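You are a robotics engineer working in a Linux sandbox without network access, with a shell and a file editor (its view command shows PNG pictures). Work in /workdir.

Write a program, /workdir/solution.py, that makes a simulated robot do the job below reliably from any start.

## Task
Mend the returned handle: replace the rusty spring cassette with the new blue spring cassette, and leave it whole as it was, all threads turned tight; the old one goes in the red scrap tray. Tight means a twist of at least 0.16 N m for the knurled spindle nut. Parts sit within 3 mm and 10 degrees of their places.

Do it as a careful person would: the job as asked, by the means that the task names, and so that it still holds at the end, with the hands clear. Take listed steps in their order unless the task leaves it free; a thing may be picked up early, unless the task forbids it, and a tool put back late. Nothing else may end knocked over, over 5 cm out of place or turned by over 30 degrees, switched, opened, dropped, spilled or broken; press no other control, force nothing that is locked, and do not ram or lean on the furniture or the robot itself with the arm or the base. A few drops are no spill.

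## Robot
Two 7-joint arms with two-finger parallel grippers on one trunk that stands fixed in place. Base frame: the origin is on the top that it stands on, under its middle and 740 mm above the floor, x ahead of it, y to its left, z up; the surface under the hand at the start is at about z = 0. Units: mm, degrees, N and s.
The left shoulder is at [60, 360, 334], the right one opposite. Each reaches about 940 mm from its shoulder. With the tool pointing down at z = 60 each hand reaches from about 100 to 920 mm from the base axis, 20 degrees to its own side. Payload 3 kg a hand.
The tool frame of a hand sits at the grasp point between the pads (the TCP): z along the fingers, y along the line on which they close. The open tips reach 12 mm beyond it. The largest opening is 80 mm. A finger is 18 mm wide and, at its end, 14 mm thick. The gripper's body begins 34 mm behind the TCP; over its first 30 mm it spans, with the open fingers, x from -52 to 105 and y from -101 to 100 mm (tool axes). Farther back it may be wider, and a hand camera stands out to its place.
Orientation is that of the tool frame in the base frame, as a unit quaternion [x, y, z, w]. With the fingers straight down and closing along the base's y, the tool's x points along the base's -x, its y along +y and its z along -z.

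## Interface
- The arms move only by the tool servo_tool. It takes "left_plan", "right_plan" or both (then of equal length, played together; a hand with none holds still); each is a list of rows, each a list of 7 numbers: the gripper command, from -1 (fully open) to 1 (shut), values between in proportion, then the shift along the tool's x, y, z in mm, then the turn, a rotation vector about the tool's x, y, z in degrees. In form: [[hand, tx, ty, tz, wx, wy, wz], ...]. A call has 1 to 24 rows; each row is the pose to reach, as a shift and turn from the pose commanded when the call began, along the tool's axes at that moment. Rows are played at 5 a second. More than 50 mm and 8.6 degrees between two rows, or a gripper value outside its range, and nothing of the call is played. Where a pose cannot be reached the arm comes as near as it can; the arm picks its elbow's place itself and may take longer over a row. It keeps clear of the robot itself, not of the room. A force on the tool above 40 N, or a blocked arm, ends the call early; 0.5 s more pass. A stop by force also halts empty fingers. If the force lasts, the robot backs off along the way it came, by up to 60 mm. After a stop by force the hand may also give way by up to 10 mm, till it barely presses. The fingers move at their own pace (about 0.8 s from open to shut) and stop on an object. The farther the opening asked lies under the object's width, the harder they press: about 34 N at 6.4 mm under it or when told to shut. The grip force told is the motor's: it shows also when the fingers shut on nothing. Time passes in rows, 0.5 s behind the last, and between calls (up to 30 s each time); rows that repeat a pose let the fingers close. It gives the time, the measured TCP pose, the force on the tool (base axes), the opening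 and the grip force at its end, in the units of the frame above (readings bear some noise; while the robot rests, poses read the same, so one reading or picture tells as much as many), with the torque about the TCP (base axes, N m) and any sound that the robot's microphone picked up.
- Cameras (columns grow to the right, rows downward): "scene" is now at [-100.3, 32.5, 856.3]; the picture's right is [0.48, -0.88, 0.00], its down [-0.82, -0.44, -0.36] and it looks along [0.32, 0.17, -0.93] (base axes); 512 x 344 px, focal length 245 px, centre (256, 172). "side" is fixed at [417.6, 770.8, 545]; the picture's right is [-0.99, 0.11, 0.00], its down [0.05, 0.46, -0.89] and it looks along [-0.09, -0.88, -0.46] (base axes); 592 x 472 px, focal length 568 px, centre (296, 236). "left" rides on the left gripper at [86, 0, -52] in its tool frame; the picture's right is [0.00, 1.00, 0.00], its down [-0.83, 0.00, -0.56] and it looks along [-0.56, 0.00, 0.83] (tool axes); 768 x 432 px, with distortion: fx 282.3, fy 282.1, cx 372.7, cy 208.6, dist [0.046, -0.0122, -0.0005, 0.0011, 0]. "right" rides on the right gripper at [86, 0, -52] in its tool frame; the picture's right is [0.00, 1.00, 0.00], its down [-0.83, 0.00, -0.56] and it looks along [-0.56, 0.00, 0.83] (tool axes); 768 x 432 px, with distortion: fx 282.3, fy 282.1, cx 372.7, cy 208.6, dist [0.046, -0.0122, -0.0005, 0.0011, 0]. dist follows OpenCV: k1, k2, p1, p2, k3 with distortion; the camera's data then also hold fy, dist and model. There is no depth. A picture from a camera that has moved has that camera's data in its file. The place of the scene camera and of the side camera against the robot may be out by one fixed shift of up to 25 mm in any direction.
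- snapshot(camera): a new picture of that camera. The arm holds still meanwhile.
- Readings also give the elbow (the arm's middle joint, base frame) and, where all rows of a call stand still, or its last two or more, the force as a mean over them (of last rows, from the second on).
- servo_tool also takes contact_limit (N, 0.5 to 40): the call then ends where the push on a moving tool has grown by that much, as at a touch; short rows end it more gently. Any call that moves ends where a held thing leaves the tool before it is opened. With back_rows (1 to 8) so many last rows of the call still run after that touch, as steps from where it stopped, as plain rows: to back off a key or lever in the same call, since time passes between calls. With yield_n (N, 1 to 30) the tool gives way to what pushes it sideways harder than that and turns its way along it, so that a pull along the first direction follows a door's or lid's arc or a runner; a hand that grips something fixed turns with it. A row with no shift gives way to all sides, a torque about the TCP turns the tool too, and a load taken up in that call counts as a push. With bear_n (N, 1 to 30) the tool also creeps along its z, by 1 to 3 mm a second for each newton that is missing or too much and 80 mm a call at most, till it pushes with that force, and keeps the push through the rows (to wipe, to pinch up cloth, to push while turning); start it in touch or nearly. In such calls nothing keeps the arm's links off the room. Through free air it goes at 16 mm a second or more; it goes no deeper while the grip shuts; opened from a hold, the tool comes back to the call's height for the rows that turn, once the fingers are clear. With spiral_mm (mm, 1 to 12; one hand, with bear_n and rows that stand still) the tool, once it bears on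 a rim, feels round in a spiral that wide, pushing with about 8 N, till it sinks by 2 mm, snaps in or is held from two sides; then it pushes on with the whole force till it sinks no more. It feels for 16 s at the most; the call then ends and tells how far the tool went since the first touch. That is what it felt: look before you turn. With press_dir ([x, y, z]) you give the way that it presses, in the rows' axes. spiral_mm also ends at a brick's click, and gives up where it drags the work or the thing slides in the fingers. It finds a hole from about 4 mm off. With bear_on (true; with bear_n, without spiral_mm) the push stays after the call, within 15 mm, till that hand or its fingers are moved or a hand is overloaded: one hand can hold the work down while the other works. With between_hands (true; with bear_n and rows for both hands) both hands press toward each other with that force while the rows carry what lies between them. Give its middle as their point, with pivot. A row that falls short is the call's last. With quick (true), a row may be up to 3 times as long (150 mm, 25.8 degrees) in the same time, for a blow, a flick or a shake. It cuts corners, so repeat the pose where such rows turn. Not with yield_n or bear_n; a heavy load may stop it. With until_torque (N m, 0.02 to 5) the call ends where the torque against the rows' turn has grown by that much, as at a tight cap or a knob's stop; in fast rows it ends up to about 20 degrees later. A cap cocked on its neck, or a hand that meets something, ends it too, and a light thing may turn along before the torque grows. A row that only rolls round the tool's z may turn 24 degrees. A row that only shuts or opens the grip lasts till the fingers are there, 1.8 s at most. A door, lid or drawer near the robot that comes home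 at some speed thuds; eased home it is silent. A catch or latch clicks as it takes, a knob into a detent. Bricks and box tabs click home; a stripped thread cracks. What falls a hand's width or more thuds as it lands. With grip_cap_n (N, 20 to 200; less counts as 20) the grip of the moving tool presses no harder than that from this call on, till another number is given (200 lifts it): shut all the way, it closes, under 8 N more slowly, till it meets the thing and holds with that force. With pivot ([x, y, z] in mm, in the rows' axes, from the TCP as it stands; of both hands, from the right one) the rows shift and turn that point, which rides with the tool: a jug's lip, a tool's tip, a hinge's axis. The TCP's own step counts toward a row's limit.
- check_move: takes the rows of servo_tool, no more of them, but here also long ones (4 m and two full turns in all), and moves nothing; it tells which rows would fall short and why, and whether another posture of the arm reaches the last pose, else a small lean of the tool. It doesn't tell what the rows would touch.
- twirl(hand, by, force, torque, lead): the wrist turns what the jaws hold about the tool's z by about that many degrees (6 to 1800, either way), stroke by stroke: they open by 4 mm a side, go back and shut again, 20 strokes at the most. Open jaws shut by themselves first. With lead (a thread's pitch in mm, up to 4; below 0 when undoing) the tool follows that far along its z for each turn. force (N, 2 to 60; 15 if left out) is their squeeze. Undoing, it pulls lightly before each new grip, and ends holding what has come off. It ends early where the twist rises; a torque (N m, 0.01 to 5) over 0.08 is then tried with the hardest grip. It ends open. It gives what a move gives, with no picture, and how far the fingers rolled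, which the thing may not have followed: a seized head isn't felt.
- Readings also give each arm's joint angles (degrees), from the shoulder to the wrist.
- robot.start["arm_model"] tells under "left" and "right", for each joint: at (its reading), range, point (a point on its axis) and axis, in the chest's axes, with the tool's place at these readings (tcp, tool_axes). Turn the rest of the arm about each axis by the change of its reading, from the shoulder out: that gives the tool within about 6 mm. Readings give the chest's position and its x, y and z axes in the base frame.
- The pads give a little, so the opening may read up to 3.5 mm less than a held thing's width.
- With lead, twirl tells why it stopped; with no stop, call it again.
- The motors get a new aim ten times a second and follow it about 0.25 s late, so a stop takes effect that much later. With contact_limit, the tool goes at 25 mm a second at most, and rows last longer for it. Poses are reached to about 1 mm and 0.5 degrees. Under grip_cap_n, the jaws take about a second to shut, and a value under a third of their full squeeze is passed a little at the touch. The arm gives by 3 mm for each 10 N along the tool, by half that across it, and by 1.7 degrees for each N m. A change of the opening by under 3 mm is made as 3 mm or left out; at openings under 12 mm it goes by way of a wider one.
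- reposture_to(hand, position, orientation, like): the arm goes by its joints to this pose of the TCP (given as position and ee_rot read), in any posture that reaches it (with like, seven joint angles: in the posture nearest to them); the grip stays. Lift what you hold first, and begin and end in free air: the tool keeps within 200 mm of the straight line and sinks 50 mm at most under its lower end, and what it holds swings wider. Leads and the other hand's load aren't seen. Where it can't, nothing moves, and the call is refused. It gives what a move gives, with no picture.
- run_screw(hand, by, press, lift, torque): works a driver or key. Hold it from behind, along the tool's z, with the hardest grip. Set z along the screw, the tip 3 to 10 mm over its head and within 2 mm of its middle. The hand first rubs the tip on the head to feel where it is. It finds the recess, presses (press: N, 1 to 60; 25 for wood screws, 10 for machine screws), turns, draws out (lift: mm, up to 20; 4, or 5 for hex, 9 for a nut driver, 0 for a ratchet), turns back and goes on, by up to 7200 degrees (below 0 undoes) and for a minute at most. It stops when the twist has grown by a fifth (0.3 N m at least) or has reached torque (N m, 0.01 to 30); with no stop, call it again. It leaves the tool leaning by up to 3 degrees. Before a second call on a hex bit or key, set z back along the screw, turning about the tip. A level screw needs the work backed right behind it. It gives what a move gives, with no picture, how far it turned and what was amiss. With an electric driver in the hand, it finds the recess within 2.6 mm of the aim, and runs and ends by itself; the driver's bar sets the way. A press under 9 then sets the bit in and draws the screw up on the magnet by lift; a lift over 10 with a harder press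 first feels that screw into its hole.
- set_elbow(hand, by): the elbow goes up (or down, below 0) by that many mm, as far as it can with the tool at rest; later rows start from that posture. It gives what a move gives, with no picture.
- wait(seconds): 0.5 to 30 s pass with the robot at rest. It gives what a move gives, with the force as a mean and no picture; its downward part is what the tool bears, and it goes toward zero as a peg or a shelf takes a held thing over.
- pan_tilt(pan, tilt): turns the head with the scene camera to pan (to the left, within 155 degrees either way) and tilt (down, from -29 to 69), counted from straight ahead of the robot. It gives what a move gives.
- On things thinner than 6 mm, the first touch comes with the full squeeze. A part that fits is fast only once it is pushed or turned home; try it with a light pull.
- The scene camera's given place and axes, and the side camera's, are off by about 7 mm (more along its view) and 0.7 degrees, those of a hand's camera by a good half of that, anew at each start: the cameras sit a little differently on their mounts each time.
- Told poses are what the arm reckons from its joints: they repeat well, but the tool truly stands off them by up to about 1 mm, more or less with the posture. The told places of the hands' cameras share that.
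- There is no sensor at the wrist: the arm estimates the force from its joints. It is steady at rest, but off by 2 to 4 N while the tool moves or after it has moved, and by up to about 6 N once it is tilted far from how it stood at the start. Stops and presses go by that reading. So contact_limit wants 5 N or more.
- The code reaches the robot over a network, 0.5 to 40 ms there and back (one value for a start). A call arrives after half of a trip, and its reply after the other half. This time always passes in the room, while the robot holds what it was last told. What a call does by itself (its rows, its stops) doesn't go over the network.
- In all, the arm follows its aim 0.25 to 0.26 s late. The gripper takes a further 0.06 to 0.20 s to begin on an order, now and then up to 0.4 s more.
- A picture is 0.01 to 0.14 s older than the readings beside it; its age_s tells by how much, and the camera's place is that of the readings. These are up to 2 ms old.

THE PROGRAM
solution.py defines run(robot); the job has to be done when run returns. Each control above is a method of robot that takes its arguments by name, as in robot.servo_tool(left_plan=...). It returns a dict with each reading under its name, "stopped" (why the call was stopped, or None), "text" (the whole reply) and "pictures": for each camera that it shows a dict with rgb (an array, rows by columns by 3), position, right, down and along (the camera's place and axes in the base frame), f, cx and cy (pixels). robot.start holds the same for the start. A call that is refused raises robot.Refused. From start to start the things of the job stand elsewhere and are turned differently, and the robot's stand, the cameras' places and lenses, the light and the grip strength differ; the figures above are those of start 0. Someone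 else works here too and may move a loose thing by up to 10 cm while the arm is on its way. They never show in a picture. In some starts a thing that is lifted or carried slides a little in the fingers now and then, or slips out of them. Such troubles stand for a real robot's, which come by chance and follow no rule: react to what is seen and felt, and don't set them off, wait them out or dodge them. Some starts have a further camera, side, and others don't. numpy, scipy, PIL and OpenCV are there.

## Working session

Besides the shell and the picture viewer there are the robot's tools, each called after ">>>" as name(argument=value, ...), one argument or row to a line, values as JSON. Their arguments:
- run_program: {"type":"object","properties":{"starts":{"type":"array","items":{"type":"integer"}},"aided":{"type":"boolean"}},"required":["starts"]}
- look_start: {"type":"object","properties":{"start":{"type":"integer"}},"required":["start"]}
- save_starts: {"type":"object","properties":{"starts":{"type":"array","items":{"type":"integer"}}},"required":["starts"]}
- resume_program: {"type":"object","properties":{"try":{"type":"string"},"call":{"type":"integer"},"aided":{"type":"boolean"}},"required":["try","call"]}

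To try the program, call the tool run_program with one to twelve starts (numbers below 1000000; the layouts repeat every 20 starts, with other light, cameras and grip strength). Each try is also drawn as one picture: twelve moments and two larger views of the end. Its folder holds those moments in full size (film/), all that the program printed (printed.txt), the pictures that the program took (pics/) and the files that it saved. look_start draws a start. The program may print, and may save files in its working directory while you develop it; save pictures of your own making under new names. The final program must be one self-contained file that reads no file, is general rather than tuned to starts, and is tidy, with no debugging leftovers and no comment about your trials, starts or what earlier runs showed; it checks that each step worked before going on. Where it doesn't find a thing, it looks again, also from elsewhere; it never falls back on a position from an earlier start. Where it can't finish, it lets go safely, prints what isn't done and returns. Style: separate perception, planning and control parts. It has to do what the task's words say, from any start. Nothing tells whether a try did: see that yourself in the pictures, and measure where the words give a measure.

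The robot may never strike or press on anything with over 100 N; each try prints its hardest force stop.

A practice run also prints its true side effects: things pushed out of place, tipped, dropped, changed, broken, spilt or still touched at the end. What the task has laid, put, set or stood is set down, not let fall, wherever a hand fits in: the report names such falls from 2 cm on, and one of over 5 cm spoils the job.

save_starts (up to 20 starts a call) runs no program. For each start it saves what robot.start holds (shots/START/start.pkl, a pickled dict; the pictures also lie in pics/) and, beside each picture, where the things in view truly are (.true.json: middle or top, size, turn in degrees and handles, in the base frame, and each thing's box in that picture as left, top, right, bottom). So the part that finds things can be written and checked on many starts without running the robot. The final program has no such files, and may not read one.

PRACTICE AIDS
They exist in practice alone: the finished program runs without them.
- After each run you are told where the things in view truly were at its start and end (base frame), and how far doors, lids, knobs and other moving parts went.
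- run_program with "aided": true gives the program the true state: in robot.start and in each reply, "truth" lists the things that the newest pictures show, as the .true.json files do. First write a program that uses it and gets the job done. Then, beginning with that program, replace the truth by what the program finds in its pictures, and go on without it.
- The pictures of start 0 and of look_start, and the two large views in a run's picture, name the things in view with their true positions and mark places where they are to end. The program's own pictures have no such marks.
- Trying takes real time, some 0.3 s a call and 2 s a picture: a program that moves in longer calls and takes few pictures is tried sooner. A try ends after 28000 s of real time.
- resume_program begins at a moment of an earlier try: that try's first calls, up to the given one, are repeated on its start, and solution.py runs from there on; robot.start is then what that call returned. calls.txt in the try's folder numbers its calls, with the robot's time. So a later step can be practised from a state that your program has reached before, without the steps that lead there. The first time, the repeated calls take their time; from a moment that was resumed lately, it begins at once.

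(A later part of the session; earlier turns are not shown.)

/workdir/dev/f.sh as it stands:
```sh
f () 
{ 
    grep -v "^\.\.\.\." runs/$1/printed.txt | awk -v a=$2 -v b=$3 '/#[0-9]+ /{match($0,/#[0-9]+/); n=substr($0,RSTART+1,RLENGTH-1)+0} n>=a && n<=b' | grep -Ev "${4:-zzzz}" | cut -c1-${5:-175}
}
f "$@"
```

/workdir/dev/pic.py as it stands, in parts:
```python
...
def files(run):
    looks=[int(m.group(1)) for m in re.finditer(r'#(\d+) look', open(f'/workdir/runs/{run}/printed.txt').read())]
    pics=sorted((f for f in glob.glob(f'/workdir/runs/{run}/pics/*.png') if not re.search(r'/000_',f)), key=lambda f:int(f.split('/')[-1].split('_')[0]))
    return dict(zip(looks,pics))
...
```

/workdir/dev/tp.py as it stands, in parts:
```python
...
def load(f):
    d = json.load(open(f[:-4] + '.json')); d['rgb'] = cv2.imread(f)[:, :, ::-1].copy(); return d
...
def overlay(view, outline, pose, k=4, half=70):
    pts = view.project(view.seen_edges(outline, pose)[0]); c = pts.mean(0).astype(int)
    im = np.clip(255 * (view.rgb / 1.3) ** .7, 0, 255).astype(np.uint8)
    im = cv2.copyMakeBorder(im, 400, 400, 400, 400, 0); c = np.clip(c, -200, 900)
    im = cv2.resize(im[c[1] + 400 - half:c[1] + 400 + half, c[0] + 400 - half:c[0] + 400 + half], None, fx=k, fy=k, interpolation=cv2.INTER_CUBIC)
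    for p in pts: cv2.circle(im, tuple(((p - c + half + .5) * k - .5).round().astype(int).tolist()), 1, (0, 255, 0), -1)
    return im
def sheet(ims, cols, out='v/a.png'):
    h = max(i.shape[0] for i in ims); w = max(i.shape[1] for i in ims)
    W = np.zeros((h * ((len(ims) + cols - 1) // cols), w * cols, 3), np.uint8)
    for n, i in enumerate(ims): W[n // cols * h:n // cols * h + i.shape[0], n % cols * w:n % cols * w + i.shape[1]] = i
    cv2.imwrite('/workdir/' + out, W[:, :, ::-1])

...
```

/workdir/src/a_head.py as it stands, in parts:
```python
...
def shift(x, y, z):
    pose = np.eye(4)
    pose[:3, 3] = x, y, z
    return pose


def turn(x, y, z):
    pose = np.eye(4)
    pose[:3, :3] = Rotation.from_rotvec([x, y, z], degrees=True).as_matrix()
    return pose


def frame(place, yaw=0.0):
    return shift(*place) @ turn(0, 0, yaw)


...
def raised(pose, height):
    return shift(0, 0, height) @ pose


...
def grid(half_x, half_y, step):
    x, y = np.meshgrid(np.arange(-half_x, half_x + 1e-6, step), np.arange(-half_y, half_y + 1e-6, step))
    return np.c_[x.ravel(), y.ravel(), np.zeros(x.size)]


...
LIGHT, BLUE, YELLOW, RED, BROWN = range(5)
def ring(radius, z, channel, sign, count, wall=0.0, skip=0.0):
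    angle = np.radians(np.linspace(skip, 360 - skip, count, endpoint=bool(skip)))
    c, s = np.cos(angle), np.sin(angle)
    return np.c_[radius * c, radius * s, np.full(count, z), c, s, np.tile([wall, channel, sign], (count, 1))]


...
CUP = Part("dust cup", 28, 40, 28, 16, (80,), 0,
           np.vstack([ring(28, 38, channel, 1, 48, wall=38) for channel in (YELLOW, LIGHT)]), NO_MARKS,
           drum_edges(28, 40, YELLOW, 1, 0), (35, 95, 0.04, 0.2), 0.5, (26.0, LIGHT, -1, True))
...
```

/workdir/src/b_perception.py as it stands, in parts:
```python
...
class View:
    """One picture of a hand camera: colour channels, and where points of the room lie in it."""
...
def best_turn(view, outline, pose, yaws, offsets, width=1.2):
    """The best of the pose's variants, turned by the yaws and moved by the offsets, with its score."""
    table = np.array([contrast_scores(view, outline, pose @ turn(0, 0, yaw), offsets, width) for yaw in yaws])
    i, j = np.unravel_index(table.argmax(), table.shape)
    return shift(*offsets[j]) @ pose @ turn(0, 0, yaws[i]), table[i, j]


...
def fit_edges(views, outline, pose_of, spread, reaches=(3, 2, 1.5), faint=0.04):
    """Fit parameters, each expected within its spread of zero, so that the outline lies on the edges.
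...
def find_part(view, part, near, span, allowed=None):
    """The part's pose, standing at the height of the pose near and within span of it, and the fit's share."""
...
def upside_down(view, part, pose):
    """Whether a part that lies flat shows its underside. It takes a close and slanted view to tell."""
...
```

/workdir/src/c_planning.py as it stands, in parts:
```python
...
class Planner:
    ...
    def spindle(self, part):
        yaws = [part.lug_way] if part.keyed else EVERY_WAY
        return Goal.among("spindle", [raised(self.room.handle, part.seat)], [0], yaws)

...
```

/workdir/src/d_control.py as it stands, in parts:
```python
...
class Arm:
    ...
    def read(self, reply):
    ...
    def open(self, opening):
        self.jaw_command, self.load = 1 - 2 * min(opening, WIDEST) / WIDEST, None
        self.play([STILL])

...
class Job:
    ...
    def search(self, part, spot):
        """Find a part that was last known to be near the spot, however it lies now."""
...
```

```bash
cd /workdir && sed -n 330,600p src/c_planning.py
```

```text
        finger_balls = carry(tools, fingers[:, :3])
        tips = (finger_balls[..., 2] - fingers[:, 3]).min()
        beside = [solid for solid in solids if top(solid) > tips + 2 - margin]
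        gap = np.minimum(gap, gaps(beside, finger_balls, fingers[:, 3]))
        costs, postures = np.full(len(tools), np.inf), np.zeros((len(tools), 7))
        free = np.flatnonzero(gap > margin)
        for swivel in (0, -45, 45) if len(free) else ():
            low, low_slack = chain.solve(tools[free], chain.usual_postures(tools[free], swivel))
            high, high_slack = chain.solve(hovers[free], low)
            slack = np.where(np.abs(high - low).max(1) < 40, np.minimum(low_slack, high_slack), -1)
            least = np.minimum.reduce([gap[free]] + [gaps(solids, *chain.forearm(joints)) for joints in (low, high)])
            cost = (np.maximum(0, 18 - slack) / 5) ** 2 + (np.maximum(0, 16 - least) / 5) ** 2 + abs(swivel) / 60
            cost += 5 * sum(np.abs(high - posture).max(1) < 20 for posture in self.shunned[side])
            cost[(slack < 5 + margin) | (least < margin)] = np.inf
            better = cost < costs[free]
            costs[free[better]], postures[free[better]] = cost[better], high[better]
        return costs, postures

    def sights(self, side, spot, distance, lean, start, taken=()):
        """Postures from which the camera looks at the spot from that far off.

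        The handiest come first, and those with the camera near one of the places already taken last.
        """
        back = shift(*-(CAMERA_PLACE + distance * CAMERA_AXIS))
        yaws = EVERY_WAY if distance < 300 else np.array([0, -15, 15, -30, 30])
        tools = np.array([tool_pose(spot, yaw, lean) @ back for yaw in yaws])
        costs, postures = self.stances(side, tools, WIDEST, back=0)
        if distance < 300:
            lines = carry(tools, CAMERA_PLACE + np.outer(np.arange(0, distance - 20, 10), CAMERA_AXIS))
            costs += np.clip(10 - gaps(self.room.trunk() + self.room.furniture(), lines, 0), 0, 20) / 6
        costs += np.abs(postures - start).max(1) / 200 if distance < 300 else np.abs(yaws) / 10
        cameras = carry(tools, CAMERA_PLACE[None])[:, 0]
        sameness = sum(np.maximum(0, 3 - np.linalg.norm(cameras - place, axis=1) / 50) for place in taken)
        return [postures[i] for i in np.argsort(costs + sameness) if costs[i] < 6]

    def onlooker(self, spot, side):
        """The arm that gets a close look at the spot from more sides; the given one unless it is much worse."""
        ways = {name: len(self.sights(name, spot, 200, 5, DRAWN_IN)) for name in OTHER}
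        return side if ways[side] >= min(5, ways[OTHER[side]]) else OTHER[side]

    def calibration_postures(self, side, start):
        """Postures for close views of the handle from as many sides as the arm can."""
        spot = (self.room.handle @ shift(0, 30, PLATE_TOP))[:3, 3]
        slanted = sorted(self.sights(side, spot, 185, 0, start), key=lambda joints: joints[6])
        chosen = [slanted[i] for i in sorted(set(np.linspace(0, len(slanted) - 1, 4).astype(int))) if slanted]
        if chosen and abs(chosen[0][6] - start[6]) > abs(chosen[-1][6] - start[6]):
            chosen.reverse()
        return self.sights(side, spot, 200, STRAIGHT_DOWN - 4, start)[:1] + chosen

    def spindle(self, part):
        yaws = [part.lug_way] if part.keyed else EVERY_WAY
        return Goal.among("spindle", [raised(self.room.handle, part.seat)], [0], yaws)

    def plate(self, part):
        """The nut's or the cam's waiting place on the handle's plate."""
        spot = self.room.handle @ shift(0, {NUT: 54, CAM: -58}[part], PLATE_TOP)
        return Goal.among("plate", [spot], [0], [part.lug_way] if part.keyed else EVERY_WAY)

    def tray(self, _part):
        offsets = grid(14, 28, 14)
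        spots = [self.room.tray @ shift(x, y, TRAY_FLOOR) for x, y, _ in offsets]
        return Goal.among("tray", spots, np.linalg.norm(offsets, axis=1) / 20, EVERY_WAY[::2])

    def bench(self, part):
        """Free places on the bench, the roomy ones near the handle first."""
        room = self.room
        spots = grid(160, 400, 40) + [260, 0, 0]
        spots = spots[room.open_bench(spots, part.reach + 20, [part])]
        cramped = sum(~room.open_bench(spots, gap, [part]) for gap in (60, 75, 90))
        crowded = sum(np.linalg.norm(spots - pose[:3, 3], axis=1) < 170 for other, pose in room.parts.items()
                      if other is not part and (pose[2, 3] < 2 or other in room.fallen))
        detour = sum(np.linalg.norm(spots - pose[:3, 3], axis=1)
                     for pose in (room.handle, room.parts.get(part, room.handle)))
        shunned = sum(np.linalg.norm(spots - place, axis=1) < 70 for place in self.shunned_places)
        costs = detour / 300 + 0.5 * cramped + 2 * crowded + 4 * shunned
        return Goal.among("bench", [shift(*spot) for spot in spots], costs, EVERY_WAY[::2])

    def rest(self, part, grip):
        """Places on the bench where the part, however it is held, comes down as nearly flat as the hand allows."""
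        pose = min((tool_pose((0, 0, 0), 0, lean) @ inverse(grip) for lean in range(-20, 41, 5)), key=tilt)
        pose = raised(shift(*-part.middle(pose)) @ pose, part.middle_height(pose[2, 2]))
        bench = self.bench(part)
        return Goal(bench.places @ pose, bench.costs + (tilt(pose) / 25) ** 2, "rest")

    @staticmethod
    def grips(part, lean=0, lug_free=False, yaws=EVERY_WAY):
        """Tool poses in the part's frame, with their costs. In the handle the fingers must keep off the lug."""
        off_square = np.abs(wrap(2 * yaws)) / 2 * part.keyed
        usable = (off_square <= 30) | lug_free
        tips = part.rise + 9 * np.sin(np.radians(abs(lean)))
        grips = [tool_pose((0, 0, tips + 3), yaw, lean) @ shift(0, 0, -9) for yaw in yaws[usable]]
        return np.array(grips), abs(lean) / 10 + 0.4 * np.minimum(off_square[usable] / 30, 2) ** 2

    def best_place(self, side, part, grip, goal, start=None):
        """Where in the goal the arm best puts the part with that grip: cost, the part's pose, posture above it.

        With a posture to start from, the part is in the hand already, a little off the plan; then less room will do.
        """
        best, order, margin = (np.inf, None, None), np.argsort(goal.costs), CLOSEST if start is None else 1.0
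        for batch in np.array_split(order, len(order) // 200 + 1):
            if goal.costs[batch[0]] >= best[0]:
                break
            costs, postures = self.stances(side, goal.places[batch] @ grip, part.opening, part, margin=margin)
            costs += goal.costs[batch] + (0 if start is None else np.abs(postures - start).max(1) / 200)
            if costs.min() < best[0]:
                best = costs.min(), goal.places[batch[costs.argmin()]], postures[costs.argmin()]
        return best

    def direct_leg(self, side, part, goal):
        """The best way in which the arm takes the part from where it lies to the goal; None if it can't."""
        stacked = part in self.room.stacked()
        leans = (0,) if goal.kind == "spindle" or (stacked and part is not OLD) else LEANS
        lug_free = not (goal.kind == "spindle" or stacked)
        best, least = None, np.inf
        for way, lean in itertools.product((0, -1, 1) if lug_free else (0,), leans):
            if SWEEP * abs(way) + abs(lean) / 10 + goal.costs.min() >= least:
                continue
            grips, costs = self.grips(part, lean, lug_free, np.arange(0, 360, 5) if way else EVERY_WAY)
            opening = WIDEST if way else part.opening
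            toward_lug = -way * grips[:, 0, 1]
            asides = way * (opening / 2 - 3.5 - np.maximum(part.radius, (part.reach + 1) * toward_lug))
            tools = self.room.parts[part] @ grips @ np.array([shift(0, aside, 0) for aside in asides])
            costs = costs + SWEEP * abs(way) + self.stances(side, tools, opening, part)[0]
            for i in np.argsort(costs)[:len(costs) if len(goal.places) == 1 else 1]:
                if costs[i] + goal.costs.min() < least:
                    cost = costs[i] + self.best_place(side, part, grips[i], goal)[0]
                    if cost < least:
                        best, least = Leg(side, grips[i], asides[i], opening, goal, cost), cost
        return best

    def fallen_grips(self, part):
        """Sets of tool poses at a part that leans or stands on its rim, with their costs and the jaws' opening.

        The jaws go across its width, so that the hand can tip it; where they don't fit in, across its faces.
        There they may be a little askew and off its middle.
        """
        pose, leans = self.room.parts[part], np.arange(-30, 61, 5)
        depths = 6 * np.cos(np.radians(leans)) + 9 * np.sin(np.radians(abs(leans)))
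        leans = leans[depths < part.middle_height(pose[2, 2]) - 1]
        for yaw, play in itertools.product(range(0, 360, 90 if tilt(pose) > 35 else 30), (18, 8)):
            by_faces = yaw % 180 == 90 and tilt(pose) > 35
            askews = (0, -10, 10, -20, 20) if by_faces and play > 10 else (0,)
            ways = np.array(list(itertools.product(leans, askews, (0, -6, 6) if by_faces else (0,))))
            if len(ways) and (tilt(pose) >= 75 or not by_faces):
                tools = [tool_pose(part.middle(pose), bearing(pose[:3, 2]) + yaw + askew, lean)
                         @ shift(aside, 0, -6 - by_faces * part.radius / 2) for lean, askew, aside in ways]
                costs = np.abs(ways) @ [0, 0.1, 0.2] + 2 * (play < 10) + (yaw % 180 > 0)
                yield np.array(tools), costs, min(WIDEST, (part.height if by_faces else 2 * part.reach) + play)

    def righting_leg(self, side, part):
        """The best way in which the arm lays down a part that leans or stands on its rim; None if it can't."""
        options, best, least = [], None, np.inf
        for tools, costs, opening in self.fallen_grips(part):
            costs = costs + self.stances(side, tools, opening, part)[0]
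            options += [(cost, tool, opening) for cost, tool in zip(costs, tools) if np.isfinite(cost)]
        for cost, tool, opening in sorted(options, key=lambda option: option[0])[:60]:
            grip = inverse(self.room.parts[part]) @ tool
            goal = self.rest(part, grip)
            if cost + goal.costs.min() < least - 0.5:
                cost += self.best_place(side, part, grip, goal)[0]
                if cost < least:
                    best, least = Leg(side, grip, 0.0, opening, goal, cost), cost
        return best

    def handover(self, sides, part, goal):
        """The places on the bench from which one of the arms can take the part on to the goal."""
        grips, grip_costs = self.grips(part)
        bench, onward = self.bench(part), np.inf
        for side in sides:
            costs = grip_costs + [self.best_place(side, part, grip, goal)[0] for grip in grips]
            if np.isfinite(costs.min()):
                there = self.stances(side, bench.places @ grips[costs.argmin()], part.opening, part)[0]
                onward = np.minimum(onward, there + costs.min())
        costs = bench.costs + 2 * onward
        return Goal(bench.places[np.isfinite(costs)], costs[np.isfinite(costs)])

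    def next_leg(self, part, goal, fitter):
        """The next carry toward the goal. Only the arm called fitter works on the spindle."""
        def cheapest(legs):
            return min(filter(None, legs), key=lambda leg: leg.cost + 3 * (leg.side != fitter), default=None)

        def best(sides, goal):
            return cheapest(self.direct_leg(side, part, goal) for side in sides if len(goal.places))

        room = self.room
        takers = [fitter] if part in room.stacked() else list(room.chains)
        bringers = [fitter] if goal.kind == "spindle" else list(room.chains)
        if tilt(room.parts[part]) > 1:
            return cheapest(self.righting_leg(side, part) for side in takers)
        if part in room.upside_down or part in room.fallen and goal.kind == "spindle":
            return best(takers, self.bench(part))
        direct = best([side for side in takers if side in bringers], goal)
        if direct and direct.cost < RELAY + 2:
            return direct
        relay = best(takers, self.handover(bringers, part, goal))
        if direct and (relay is None or direct.cost < relay.cost + RELAY):
            return direct
        return relay or best(takers, self.bench(part))

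    def hindrance(self, part, goal, fitter):
        """A part on the bench that keeps the hands from this one and can be moved; None if there is none."""
        room = self.room
        for other in [other for other in (CUP, NEW) if other in room.parts.keys() - {part, *room.stacked()}]:
            pose = room.parts.pop(other)
            helps = self.next_leg(part, goal, fitter)
            room.parts[other] = pose
            if helps and self.next_leg(other, self.bench(other), fitter):
                return other
        return None

    def meeting(self, giver, part, grip):
        """How the giver passes an upside down part to the other hand, in the air and with the jaws crossed.

        Returns the new grip, and for each arm its tool pose and the posture from which it goes there.
        """
        toward_giver = np.sign(self.room.chains[giver].shoulder[1])
        places = np.array([shift(*MEETING) @ turn(-90 * toward_giver, 0, 0) @ turn(0, 0, roll) for roll in EVERY_WAY])
        places = np.vstack([places, places])
        yaws = heading(part.flip @ grip) + np.repeat([-90, 90], len(EVERY_WAY))
        grips = self.grips(part, 0, True, yaws)[0]
        tools = {giver: places @ grip, OTHER[giver]: places @ part.flip @ grips}
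        stances = {side: self.stances(side, tools[side], WIDEST) for side in tools}
        costs = sum(costs for costs, _ in stances.values())
        best = costs.argmin()
        if np.isinf(costs[best]):
            raise Trouble(f"the hands can't meet to turn the {part.name} over")
        return grips[best], {side: (tools[side][best], stances[side][1][best]) for side in tools}

    def fitter(self):
        """The arm that stands better to the whole length of the handle."""
        tools = np.vstack([self.room.handle @ shift(0, y, 120) @ self.grips(NUT)[0] for y in (-90, 0, 90)])
        return min(self.room.chains, key=lambda side: np.minimum(self.stances(side, tools, 50)[0], 5).mean())

    def route(self, side, start, goal, opening, load=None):
        """Postures that lead from one to the other, clear of the room; None if there are none.

        If no way keeps well clear of the robot too, that is left to the robot, which guards itself.
        """
        room, ends = self.room, np.array([start, goal])
        things = room.furniture() + room.loose([])
        for solids in (things + room.trunk() + room.parked_arm(side), things):
            wanted = min(20.0, self.clearance(side, ends, opening, solids, load).min() - 2)
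            best, widest = None, min(CLOSEST, wanted)
            for way in self.detours(room.chains[side], ends):
                stops = [start] + way + [goal]
                path = [np.linspace(a, b, int(np.abs(b - a).max() / 3) + 2) for a, b in zip(stops, stops[1:])]
                gap = self.clearance(side, np.vstack(path), opening, solids, load).min()
                if gap >= wanted:
                    return stops[1:]
                if gap > widest:
                    best, widest = stops[1:], gap
            if best is not None:
                return best
        return None

    @staticmethod
    def detours(chain, ends):
        """Lists of postures to pass between the two ends, the plain ones first."""
        tools, lifts = chain.forward(ends)[0], []
        for height, outward in itertools.product((150, 200, 260, 330, 400), (0, 90)):
            lifted = tools.copy()
            lifted[:, 2, 3] = np.maximum(tools[:, 2, 3], height)
            lifted[:, 0, 3] += outward * (tools[:, 0, 3] < 200)
            joints, slack = chain.solve(lifted, ends.clip(chain.low + 12, chain.high - 12))
            useful = (slack > 2) & (np.abs(lifted - tools).max((1, 2)) > 10) & (np.abs(joints - ends).max(1) < 70)
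            lifts.append([[joints[i]] * int(useful[i]) for i in (0, 1)])
        drawn_in = [chain.drawn_in(joints) for joints in ends]
        for middle in ([], drawn_in[:1], drawn_in[1:], drawn_in):
            for leaving, arriving in [([], [])] + lifts:
                yield leaving + middle + arriving
```

View /workdir/v/a.png

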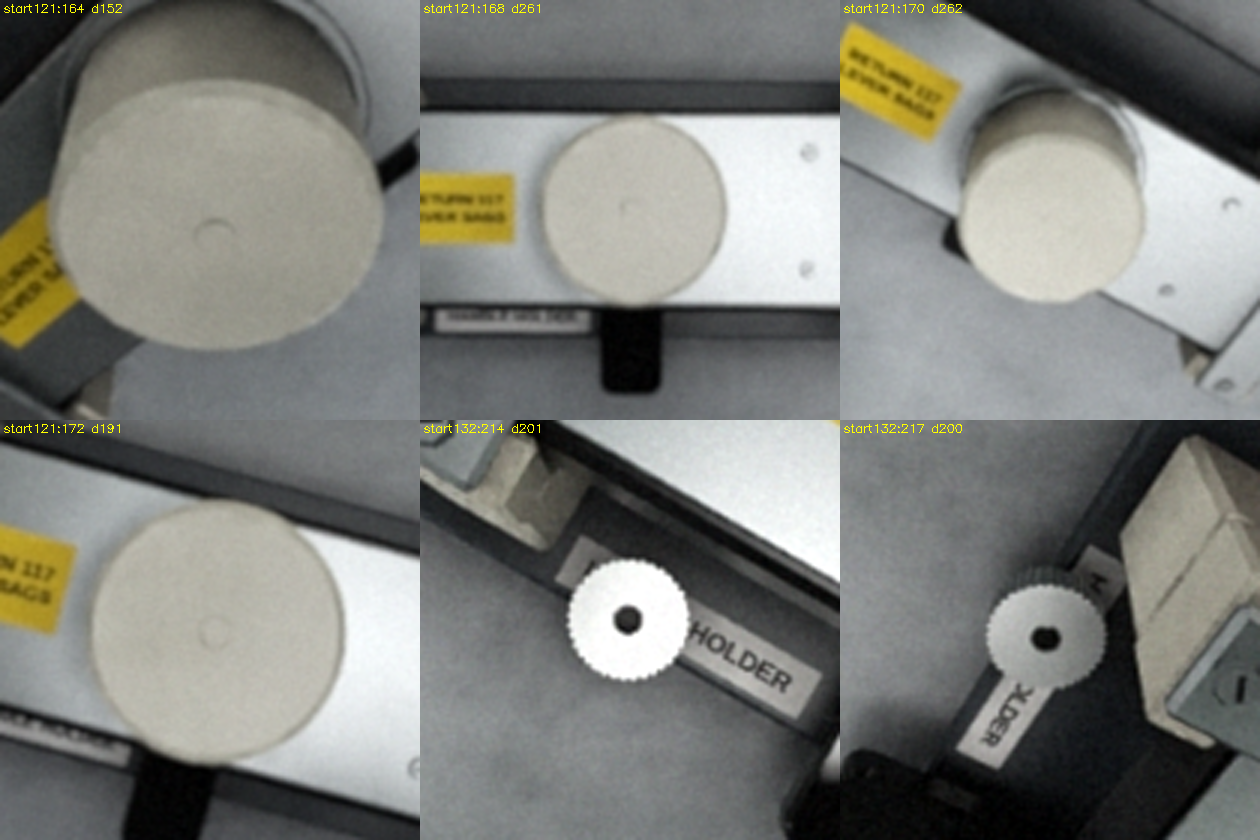

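```bash
cd /workdir && cat dev/tp.py dev/pic.py; grep -h "spindle dust cup" runs/03[3-9]_*/printed.txt runs/04[0-3]_*/printed.txt | grep -o "share [0-9.]*" | awk '{printf "%.1f\n", int($2*20)/20}' | sort | uniq -c; grep "calibrate\|dust cup (" runs/043_start121/printed.txt | head -8; grep -c "" /dev/null; for f in runs/03[3-9]_*/printed.txt runs/04[0-3]_*/printed.txt; do grep "spindle dust cup\|find dust cup 12" $f | awk -v f=$f '{for(i=1;i<=NF;i++) if($i=="share" && $(i+1)<0.5) print f, $1, $(i+1)}' | head -2; done | head -40
```

```text
import sys, json, glob, time
exec(open('/workdir/src/a_head.py').read() + open('/workdir/src/b_perception.py').read() + open('/workdir/src/c_planning.py').read())
np.set_printoptions(suppress=True, linewidth=200, precision=2)
def load(f):
    d = json.load(open(f[:-4] + '.json')); d['rgb'] = cv2.imread(f)[:, :, ::-1].copy(); return d
def xyz(p): return None if p is None else np.r_[p[:3, 3], heading(p)].round(2)
def overlay(view, outline, pose, k=4, half=70):
    pts = view.project(view.seen_edges(outline, pose)[0]); c = pts.mean(0).astype(int)
    im = np.clip(255 * (view.rgb / 1.3) ** .7, 0, 255).astype(np.uint8)
    im = cv2.copyMakeBorder(im, 400, 400, 400, 400, 0); c = np.clip(c, -200, 900)
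    im = cv2.resize(im[c[1] + 400 - half:c[1] + 400 + half, c[0] + 400 - half:c[0] + 400 + half], None, fx=k, fy=k, interpolation=cv2.INTER_CUBIC)
    for p in pts: cv2.circle(im, tuple(((p - c + half + .5) * k - .5).round().astype(int).tolist()), 1, (0, 255, 0), -1)
    return im
def sheet(ims, cols, out='v/a.png'):
    h = max(i.shape[0] for i in ims); w = max(i.shape[1] for i in ims)
    W = np.zeros((h * ((len(ims) + cols - 1) // cols), w * cols, 3), np.uint8)
    for n, i in enumerate(ims): W[n // cols * h:n // cols * h + i.shape[0], n % cols * w:n % cols * w + i.shape[1]] = i
    cv2.imwrite('/workdir/' + out, W[:, :, ::-1])

import pickle
def chains_of(start):
    chest = shift(*start['chest position']); chest[:3, :3] = np.array(start['chest axes']).T
    return {s: Chain(start['arm_model'][s], chest) for s in ('left', 'right')}
# pic.py cols scale run:call ... -> v/a.png ; call = hook number
import sys, glob, re, cv2, numpy as np
def files(run):
    looks=[int(m.group(1)) for m in re.finditer(r'#(\d+) look', open(f'/workdir/runs/{run}/printed.txt').read())]
    pics=sorted((f for f in glob.glob(f'/workdir/runs/{run}/pics/*.png') if not re.search(r'/000_',f)), key=lambda f:int(f.split('/')[-1].split('_')[0]))
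    return dict(zip(looks,pics))
if __name__=='__main__':
    cols,scale=int(sys.argv[1]),float(sys.argv[2]); ims=[]
    for a in sys.argv[3:]:
        run,calls=a.split(':')
        for c in calls.split(','):
            im=cv2.resize(cv2.imread(files(run)[int(c)]),None,fx=scale,fy=scale,interpolation=cv2.INTER_AREA)
            cv2.putText(im,run+':'+c,(4,14),0,.45,(0,255,255),1); ims.append(im)
    h,w=ims[0].shape[:2]; W=np.zeros((h*((len(ims)+cols-1)//cols),w*cols,3),np.uint8)
    for n,i in enumerate(ims): W[n//cols*h:n//cols*h+h,n%cols*w:n%cols*w+w]=i
    cv2.imwrite('/workdir/v/a.png',W)
      6 0.0
     22 0.1
     18 0.2
      4 0.3
      7 0.4
      7 0.5
     52 0.6
     72 0.7
     46 0.8
      1 0.9
  calibrate 5 [ 0.24  0.65  3.02 -0.07  0.21 -0.18] (294.4 -24.5 0.0 y0.2 t0.0) -> (299.9 -21.8 0.0 y-0.2 t0.0) share 0.78
  leg dust cup ('left', '(299.9 -21.8 108.0 y-0.2 t0.0)', 'aside 0', 'direct', 'cost 1.2') 0.4s
  spindle dust cup (299.9 -21.8 80.0 y-0.2 t0.0) dz 0.0 share 0.64 TRUE [300.0, -20.0, 100.0] y-90.0 t0
  leg dust cup ('left', '(140.6 -81.2 28.0 y120.0 t0.0)', 'aside 0', 'direct', 'cost 0.0') 0.1s
  spindle dust cup (300.0 -20.3 80.0 y-0.2 t0.0) dz 0.0 share 0.25 TRUE [300.0, -20.0, 100.0] y-75.0 t0
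  spindle dust cup (300.0 -20.3 80.0 y-0.2 t0.0) dz 0.0 share 0.43 TRUE [300.0, -20.0, 100.0] y-75.0 t0
  spindle dust cup (300.0 -20.3 80.0 y-0.2 t0.0) dz 0.0 share 0.64 TRUE [300.0, -20.0, 100.0] y-75.0 t0
  spindle dust cup (300.0 -20.3 80.0 y-0.2 t0.0) dz 0.0 share 0.58 TRUE [300.0, -20.0, 100.0] y-75.0 t0
0
runs/033_start0/printed.txt spindle 0.47
runs/033_start14/printed.txt spindle 0.19
runs/033_start14/printed.txt spindle 0.20
runs/033_start17/printed.txt spindle 0.19
runs/033_start17/printed.txt spindle 0.17
runs/033_start3/printed.txt spindle 0.18
runs/033_start3/printed.txt spindle 0.19
runs/033_start7/printed.txt spindle 0.17
runs/033_start7/printed.txt spindle 0.21
runs/034_start28/printed.txt spindle 0.15
runs/034_start28/printed.txt spindle 0.03
runs/034_start36/printed.txt spindle 0.04
runs/034_start36/printed.txt spindle 0.06
runs/035_start40/printed.txt spindle 0.12
runs/035_start40/printed.txt spindle 0.12
runs/035_start55/printed.txt find 0.04
runs/035_start76/printed.txt find 0.04
runs/036_start62/printed.txt spindle 0.28
runs/036_start77/printed.txt spindle 0.21
runs/036_start77/printed.txt spindle 0.36
runs/038_start80/printed.txt spindle 0.04
runs/038_start80/printed.txt spindle 0.18
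runs/039_start112/printed.txt spindle 0.15
runs/039_start112/printed.txt spindle 0.16
runs/043_start121/printed.txt spindle 0.25
runs/043_start121/printed.txt spindle 0.43
runs/043_start130/printed.txt spindle 0.01
runs/043_start130/printed.txt spindle 0.16
```

```bash
cd /workdir && cat > dev/t49.py <<'EOF'
exec(open('/workdir/dev/tp.py').read()); sys.path.insert(0,'/workdir/dev'); from pic import files
import re, os
cases=[]
for f in sorted(glob.glob('/workdir/runs/03[4-9]_*/printed.txt')+glob.glob('/workdir/runs/04[0-13]_*/printed.txt')):
    run=f.split('/')[-2]; last=None; me={}; side=None; prevline=''
    for l in open(f):
        m=re.search(r'#(\d+) look (\w+)',l)
        if m: last,side=int(m.group(1)),m.group(2)
        m=re.search(r'calibrate \d+ \[(.*?)\]',l)
        if m: me[side]=np.array(m.group(1).split(),float)
        m=re.search(r'  spindle (.{8,9}?) \((\S+) (\S+) (\S+) y(\S+) t.*?dz (\S+) share (\S+) TRUE \[(.*?)\] y(\S+) t(\S+)',l)
        if m and 'spindle' not in prevline and 'look' in prevline and side in me:
            t=np.array(m.group(8).split(','),float)
            cases.append(dict(run=run,call=last,part=m.group(1).strip(),xy=(float(m.group(2)),float(m.group(3))),share=float(m.group(7)),true=t,tyaw=float(m.group(9)),tt=float(m.group(10)),me=me[side],dz=float(m.group(6))))
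        prevline=l
pickle.dump(cases,open('/workdir/dev/spindle.pkl','wb'))
import collections
for p in set(c['part'] for c in cases):
    on=[c for c in cases if c['part']==p and np.hypot(*(c['true'][:2]-c['xy']))<7 and c['true'][2]>80]
    off=[c for c in cases if c['part']==p and not(np.hypot(*(c['true'][:2]-c['xy']))<7 and c['true'][2]>80)]
    print(p,len(on),np.percentile([c['share'] for c in on],[0,2,5,25,50]).round(2),'off',len(off),sorted([c['share'] for c in off])[-4:])
    for c in sorted(on,key=lambda c:c['share'])[:4]: print('    ',c['run'],c['call'],c['share'],c['xy'],c['true'],c['dz'],c['tt'])
EOF
python3 dev/t49.py
```

```text
spindle n 127 [0.71 0.74 0.75 0.8  0.87] off 26 [0.61, 0.71, 0.8, 0.81]
     038_start83 43 0.71 (300.8, -69.4) [300. -70. 108.] 0.0 0.0
     043_start137 47 0.72 (250.6, -20.2) [250. -20. 108.] 0.0 0.0
     036_start54 191 0.73 (249.9, 29.3) [250.  30. 108.] 0.0 0.0
     036_start54 35 0.74 (249.7, 28.8) [250.  30. 108.] 0.0 0.0
dust cup 160 [0.18 0.22 0.25 0.59 0.68] off 9 [0.14, 0.15, 0.15, 0.15]
     043_start121 778 0.18 (300.0, -20.3) [300. -20. 100.] 0.0 0.0
     036_start77 191 0.21 (250.0, -19.9) [250. -20. 100.] 0.0 0.0
     043_start121 254 0.22 (300.0, -20.3) [300. -20. 100.] 0.0 0.0
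     043_start121 343 0.22 (300.0, -20.3) [300. -20. 100.] 0.0 0.0
rusty spr 88 [0.55 0.6  0.62 0.72 0.78] off 19 [0.06, 0.07, 0.07, 0.07]
     043_start138 79 0.55 (250.0, -170.0) [ 250. -172.   87.] 0.0 0.0
     043_start138 77 0.59 (250.0, -170.0) [ 250. -172.   87.] 0.0 0.0
     036_start46 72 0.6 (300.0, -19.9) [300. -23.  87.] 0.0 0.0
     035_start46 69 0.61 (299.8, -19.9) [300. -23.  87.] 0.0 0.0
stop cam 126 [0.54 0.57 0.58 0.62 0.65] off 3 [0.32, 0.32, 0.39]
     043_start135 55 0.54 (249.3, 29.2) [250.  34.  98.] 0.0 0.0
     034_start39 69 0.57 (299.9, 30.1) [300.  35.  98.] 0.0 0.0
     036_start75 366 0.57 (249.8, 29.8) [250.  35.  98.] 0.0 0.0
     039_start105 166 0.57 (249.8, 80.1) [250.  84.  98.] 0.0 0.0
blue spri 61 [0.77 0.77 0.79 0.83 0.85] off 20 [0.05, 0.09, 0.15, 0.17]
     036_start62 178 0.77 (250.1, -19.6) [250. -22.  87.] 0.0 0.0
     043_start130 189 0.77 (200.2, -20.1) [200. -23.  87.] 0.0 0.0
     036_start72 104 0.78 (300.7, -19.4) [300. -23.  87.] 0.0 0.0
     034_start28 332 0.79 (249.7, -70.1) [250. -73.  87.] 0.0 0.0
```

```bash
cd /workdir && cat > dev/t50.py <<'EOF'
exec(open('/workdir/dev/tp.py').read()); sys.path.insert(0,'/workdir/dev'); from pic import files
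cases=pickle.load(open('/workdir/dev/spindle.pkl','rb'))
on=lambda c: np.hypot(*(c['true'][:2]-c['xy']))<7 and c['true'][2]>80
for c in cases:
    if c['part']=='spindle n' and not on(c) and c['share']>.45: print(c['run'],c['call'],c['share'],c['xy'],c['true'],c['dz'],c['tt'])
ims=[]
for c in sorted([c for c in cases if c['part']=='dust cup' and on(c)],key=lambda c:c['share']):
    if c['share']>.58: break
    v=View(load(files(c['run'])[c['call']]),c['me']); h=frame((*c['xy'],0),0)
    p,s=find_part(v,CUP,raised(h,80),6)
    print(c['run'],c['call'],c['share'],'free fit',(p[:2,3]-c['xy']).round(1),round(s,2))
    if len(ims)<6 and (c['run']!='043_start121' or c['call']==164): ims.append(overlay(v,CUP.outline,raised(h,80),k=2,half=100))
sheet(ims,3)
EOF
python3 dev/t50.py
```

```text
035_start55 203 0.71 (249.9, 30.0) [250.  85.  86.] 0.0 0.0
038_start80 317 0.51 (199.7, -69.9) [270. -64.   6.] 0.0 180.0
038_start83 145 0.61 (300.3, -70.0) [302. -15.  86.] 6.2 0.0
039_start94 170 0.8 (249.5, 30.5) [251.  83.  86.] 0.0 0.0
041_start14 67 0.81 (250.2, 30.3) [262. 115.  89.] 0.0 166.0
043_start121 778 0.18 free fit [-0.1 -1.5] 0.55
036_start77 191 0.21 free fit [-0.8  0.9] 0.56
043_start121 254 0.22 free fit [-2.1  0.7] 0.22
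043_start121 343 0.22 free fit [-0.1 -1.4] 0.57
043_start121 583 0.22 free fit [ 0.1 -1.7] 0.57
043_start121 473 0.24 free fit [-0.2 -1.7] 0.55
043_start121 792 0.24 free fit [-0.4 -1.4] 0.57
043_start121 164 0.25 free fit [-0.1 -1.7] 0.57
043_start121 445 0.25 free fit [-0.2 -1.8] 0.57
043_start121 764 0.25 free fit [-0.  -1.7] 0.55
043_start121 431 0.26 free fit [ 0.  -1.9] 0.55
043_start121 501 0.26 free fit [-0.1 -1.5] 0.56
043_start121 676 0.26 free fit [-0.3 -1.4] 0.57
036_start62 237 0.28 free fit [-0.8 -0.9] 0.68
043_start121 459 0.28 free fit [-0.3 -1.5] 0.54
043_start121 487 0.28 free fit [-1.9  0.6] 0.27
043_start121 670 0.29 free fit [-0.2 -1.3] 0.56
043_start121 770 0.31 free fit [-0.5 -1.6] 0.65
043_start121 589 0.35 free fit [-0.3 -1.2] 0.61
036_start77 196 0.36 free fit [-0.7  0. ] 0.65
043_start121 260 0.39 free fit [-0.1 -1.4] 0.58
043_start121 465 0.4 free fit [-0.4 -1.5] 0.59
043_start121 493 0.4 free fit [-0.4 -1.3] 0.66
043_start121 451 0.41 free fit [-0.7 -1.5] 0.68
043_start121 479 0.42 free fit [-0.2 -0.9] 0.56
043_start121 170 0.43 free fit [-0.2 -1. ] 0.64
043_start121 784 0.43 free fit [-0.8 -1.6] 0.68
043_start121 349 0.44 free fit [ 0.2 -1. ] 0.56
043_start121 437 0.45 free fit [-0.5 -1.7] 0.69
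043_start121 507 0.48 free fit [-0.3 -1.2] 0.65
034_start28 30 0.53 free fit [ 0.3 -0.2] 0.55
039_start102 233 0.53 free fit [0.4 0.5] 0.54
035_start45 22 0.54 free fit [-0.6  3.6] 0.3
036_start46 275 0.55 free fit [0.6 1. ] 0.58
034_start23 186 0.56 free fit [ 0.6 -0.1] 0.53
036_start62 242 0.56 free fit [-1.2 -0.8] 0.84
036_start77 341 0.56 free fit [-0.8  0.4] 0.65
034_start24 26 0.58 free fit [-0.2  0.1] 0.58
036_start77 34 0.58 free fit [3.3 0.7] 0.27
039_start115 211 0.58 free fit [-1.7  2.9] 0.26
```

View /workdir/v/a.png

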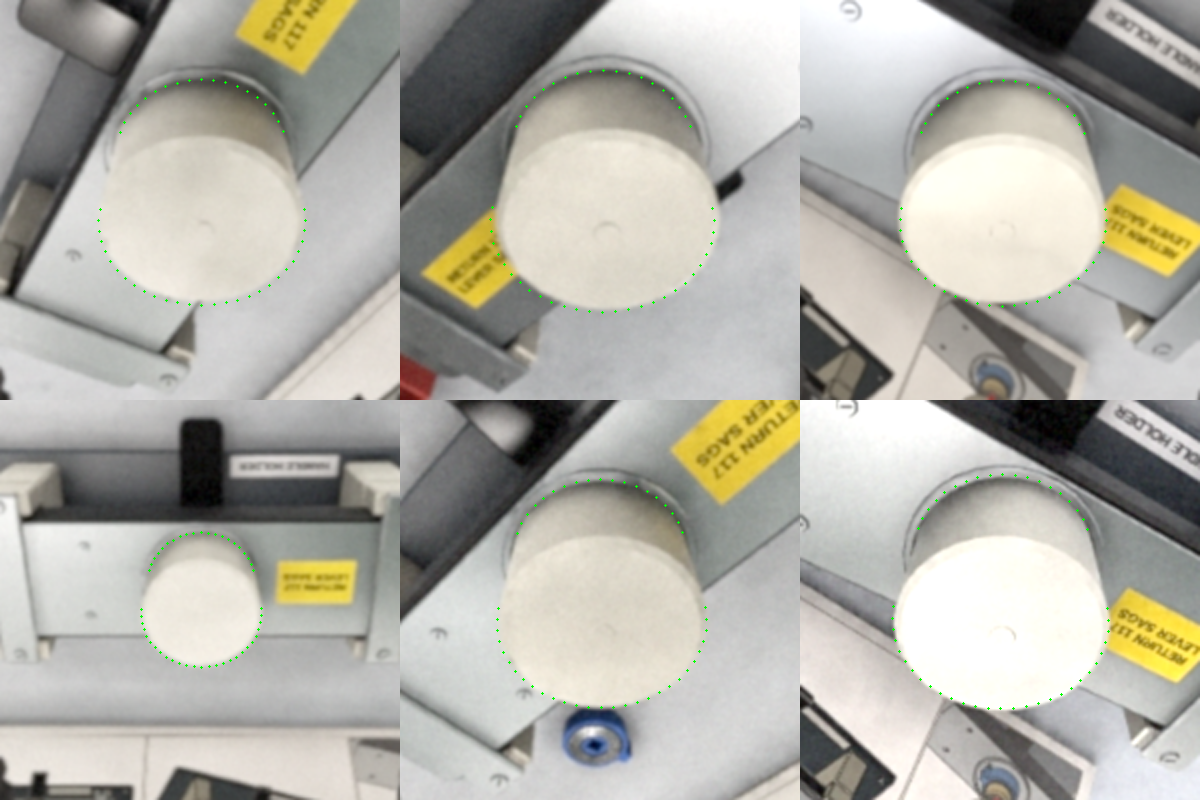

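```bash
cd /workdir && dev/f.sh 039_start94 163 178 zzzz 170; echo; dev/f.sh 041_start14 60 70 zzzz 170
```

```text
   #163 look right 
  spindle stop cam (249.5 30.5 93.0 y89.9 t0.0) dz 0.0 share 0.62 TRUE [250.0, 34.0, 98.0] y-90.0 t0
Done: fit the stop cam
  leg spindle n ('right', '(250.4 82.6 93.8 y89.9 t0.0)', 'aside 0', 'direct', 'cost 0.0') 0.1s
   #164 433s r servo3  (250.6 82.8 168.7 y89.8 t0.2) f[0,-1,0] op46.6/0  
   #165 look right 
  find spindle n 12 (250.6 82.4 80.0 y164.9 t0.0) share 0.42 TRUE [251.0, 83.0, 86.0] y171.0 t0
  find spindle n 120 (250.4 82.6 80.0 y164.9 t0.0) share 0.00 TRUE [251.0, 83.0, 86.0] y171.0 t0
The spindle nut: it is not seen where it should be. Trying again.
   #166 434s r servo1  (250.6 82.6 168.7 y89.8 t0.2) f[0,-1,0] op46.6/0  
   #167 435s r repos  (214.4 104.2 279.0 y150.2 t34.0) q[68,1,14,126,-34,71,-51] f[-1,-1,-1] op46.6/0 T0.14  dq 20
   #168 look right 
   #169 437s r repos  (278.4 55.3 280.0 y135.2 t9.9) q[66,-8,-1,135,-11,57,-63] f[-1,0,0] op46.6/0 T0.15  dq 2
   #170 look right 
  spindle spindle n (249.5 30.5 102.0 y-0.1 t0.0) dz 0.0 share 0.80 TRUE [251.0, 83.0, 86.0] y171.0 t0
  spindle spindle n (249.5 30.5 102.0 y-0.1 t0.0) dz 0.0 share 0.12 TRUE [251.0, 83.0, 86.0] y171.0 t0
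   #171 440s r repos  (289.8 52.1 191.5 y-0.3 t30.1) q[50,9,3,129,26,64,37] f[0,1,1] op46.6/0 T0.22  dq 2
   #172 look right 
   #173 442s r repos  (240.0 61.6 181.7 y-29.8 t0.2) q[59,-1,8,145,0,36,96] f[1,1,0] op46.6/0  dq 8
   #174 look right 
   #175 446s r repos  (250.6 35.4 181.4 y74.8 t0.2) q[58,-4,6,148,1,35,-11] f[-1,1,1] op46.6/0  dq 6
   #176 look right 
   #177 448s r repos  (272.4 47.8 181.8 y164.9 t0.1) q[58,-1,5,144,0,36,-102] f[-1,0,0] op46.6/0  dq 5
   #178 look right 

   #60 266s r servo2  (278.1 93.3 150.4 y90.2 t0.2) f[-1,2,-1] op24.6/40  
   #61 267s r servo1  (277.9 93.6 150.8 y90.3 t0.0) f[-1,2,-1] op45.6/0  
   #62 270s r servo10  (277.9 93.6 150.8 y90.3 t0.0) f[-1,2,-1] op45.6/0  
   #63 270s r servo1  (277.9 93.6 150.8 y90.3 t0.0) f[-1,2,-1] op45.6/0  
   #64 272s r repos  (241.5 114.9 279.4 y150.4 t33.8) q[72,3,7,124,-34,70,-54] f[1,2,-1] op45.6/0 T-0.35  dq 13
   #65 look right {'knur': ([262.0, 115.0, 89.0], -100.0, 166)}
   #66 273s r repos  (305.1 66.3 280.5 y134.9 t10.0) q[64,-4,-1,131,-12,57,-65] f[0,2,-1] op45.6/0 T-0.17  dq 3
   #67 look right {'knur': ([262.0, 115.0, 89.0], -100.0, 166)}
  spindle spindle n (250.2 30.3 102.0 y0.5 t0.0) dz 0.0 share 0.81 TRUE [262.0, 115.0, 89.0] y-100.0 t166
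  spindle spindle n (250.2 30.3 102.0 y0.5 t0.0) dz 0.0 share 0.28 TRUE [262.0, 115.0, 89.0] y-100.0 t166
   #68 274s r servo1  (305.0 66.3 280.4 y134.9 t10.1) f[0,2,-1] op79.6/0 T-0.17  
   #69 278s r repos  (332.1 -60.5 339.9 y-0.2 t34.2) q[39,-8,-1,126,20,90,33] f[-1,4,-1] op79.6/0 T0.23  dq 3
   #70 look right {'knur': ([262.0, 115.0, 89.0], -100.0, 166)}
```

```bash
cd /workdir && cat > dev/t51.py <<'EOF'
exec(open('/workdir/dev/tp.py').read()); sys.path.insert(0,'/workdir/dev'); from pic import files
cases=[c for c in pickle.load(open('/workdir/dev/spindle.pkl','rb')) if c['part']=='dust cup']
on=lambda c: np.hypot(*(c['true'][:2]-c['xy']))<7 and c['true'][2]>80
F={}
for c in cases:
    if c['run'] not in F: F[c['run']]=files(c['run'])
    c['v']=View(load(F[c['run']][c['call']]),c['me'])
def test(outline,slack,spread):
    res=[]
    for c in cases:
        h=raised(frame((*c['xy'],0),0),80)
        pose,_=best_turn(c['v'],outline,h,[0.],grid(slack,slack,1))
        v,s=fit_edges([c['v']],outline,lambda v:shift(*v[:3])@pose@turn(0,0,v[3]),(spread,spread,spread,10))
        res.append(s)
    res=np.array(res); o=np.array([on(c) for c in cases])
    return np.percentile(res[o],[0,2,5,25,50]).round(2), np.sort(res[~o])[-3:].round(2)
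A=CUP.outline
B=np.vstack([ring(28,38,YELLOW,1,48,wall=38),ring(28,38,LIGHT,1,48)])
C=np.vstack([ring(27.7,38,YELLOW,1,48,wall=38),ring(27.7,38,LIGHT,1,48)])
D=np.vstack([ring(27.7,38,YELLOW,1,48,wall=38),ring(27.7,38,LIGHT,1,48,wall=38)])
for n,o in (('A',A),('B',B),('C',C),('D',D)):
    for sl,sp in ((1,.4),(3,.4),(3,1.2),(2,.8)):
        print(n,sl,sp,*test(o,sl,sp))
EOF
python3 dev/t51.py
```

```text
A 1 0.4 [0.21 0.23 0.25 0.61 0.69] [0.16 0.16 0.16]
A 3 0.4 [0.2  0.21 0.23 0.58 0.68] [0.17 0.18 0.19]
A 3 1.2 [0.25 0.28 0.37 0.6  0.68] [0.17 0.19 0.2 ]
A 2 0.8 [0.18 0.23 0.26 0.61 0.69] [0.17 0.19 0.21]
B 1 0.4 [0.61 0.65 0.68 0.72 0.76] [0.08 0.08 0.12]
B 3 0.4 [0.61 0.65 0.68 0.72 0.76] [0.09 0.09 0.14]
B 3 1.2 [0.62 0.65 0.67 0.72 0.76] [0.09 0.09 0.11]
B 2 0.8 [0.62 0.66 0.68 0.72 0.76] [0.09 0.1  0.11]
C 1 0.4 [0.64 0.66 0.68 0.72 0.76] [0.08 0.09 0.12]
C 3 0.4 [0.64 0.66 0.68 0.72 0.76] [0.09 0.09 0.12]
C 3 1.2 [0.64 0.66 0.68 0.72 0.76] [0.09 0.09 0.11]
C 2 0.8 [0.64 0.66 0.68 0.72 0.76] [0.1  0.11 0.14]
D 1 0.4 [0.48 0.5  0.53 0.63 0.69] [0.14 0.16 0.16]
D 3 0.4 [0.4  0.49 0.53 0.62 0.69] [0.16 0.18 0.19]
D 3 1.2 [0.46 0.49 0.54 0.62 0.69] [0.16 0.17 0.19]
D 2 0.8 [0.46 0.49 0.54 0.63 0.69] [0.17 0.18 0.19]
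```

```bash
cd /workdir && cat > dev/t52.py <<'EOF'
exec(open('/workdir/dev/tp.py').read()); sys.path.insert(0,'/workdir/dev'); from pic import files
import re, dataclasses
cases=[]
for f in sorted(glob.glob('/workdir/runs/03[3-9]_*/printed.txt')+glob.glob('/workdir/runs/04[0-13]_*/printed.txt')):
    run=f.split('/')[-2]; last=None; me={}; side=None; prevline=''; F=None
    for l in open(f):
        m=re.search(r'#(\d+) look (\w+)',l)
        if m: last,side=int(m.group(1)),m.group(2)
        m=re.search(r'calibrate \d+ \[(.*?)\]',l)
        if m: me[side]=np.array(m.group(1).split(),float)
        m=re.search(r'  find dust cup 12 \((\S+) (\S+) (\S+) y(\S+) t.*?share (\S+) TRUE \[(.*?)\] y(\S+) t(\S+)',l)
        if m and 'look' in prevline and side in me:
            t=np.array(m.group(6).split(','),float); p=np.array([float(m.group(i)) for i in (1,2,3)])
            if np.hypot(*(t[:2]-p[:2]))<10 and t[2]<30:
                F=F or files(run)
                cases.append(dict(run=run,call=last,p=p,share=float(m.group(5)),true=t,tt=float(m.group(8)),v=View(load(F[last]),me[side])))
        prevline=l
A=CUP.rings
C=np.vstack([ring(27.7,38,YELLOW,1,48,wall=38),ring(27.7,38,LIGHT,1,48)])
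E=np.vstack([ring(27.7,38,YELLOW,1,48,wall=38),ring(27.7,38.5,LIGHT,1,48)])
rng=np.random.default_rng(0); offs=rng.uniform(-6,6,(len(cases),2))
for n,o in (('A',A),('C',C),('E',E)):
    part=dataclasses.replace(CUP,rings=o); R=[]
    for c,off in zip(cases,offs):
        p,s=find_part(c['v'],part,shift(*(c['p']+[*off,0])),12)
        R.append((s,np.hypot(*(p[:2,3]-c['true'][:2])),c['tt'],upside_down(c['v'],part,p)))
    R=np.array(R); up=R[:,2]<5; dn=R[:,2]>175
    print(n,up.sum(),'share',np.percentile(R[up,0],[0,2,5,25,50]).round(2),'err',np.percentile(R[up,1],[50,90,98,100]).round(1),'flagged',R[up,3].sum(),'| upside down',dn.sum(),R[dn,0].round(2),R[dn,1].round(1),R[dn,3])
EOF
python3 dev/t52.py
```

```text
A 151 share [0.56 0.6  0.63 0.68 0.71] err [0.8 1.4 1.8 2.1] flagged 0.0 | upside down 1 [1.] [0.7] [1.]
C 151 share [0.49 0.59 0.64 0.74 0.79] err [0.8 1.5 1.8 2.1] flagged 0.0 | upside down 1 [1.] [0.7] [1.]
E 151 share [0.49 0.68 0.71 0.77 0.79] err [0.8 1.6 1.9 2.4] flagged 0.0 | upside down 1 [1.] [0.7] [1.]
```

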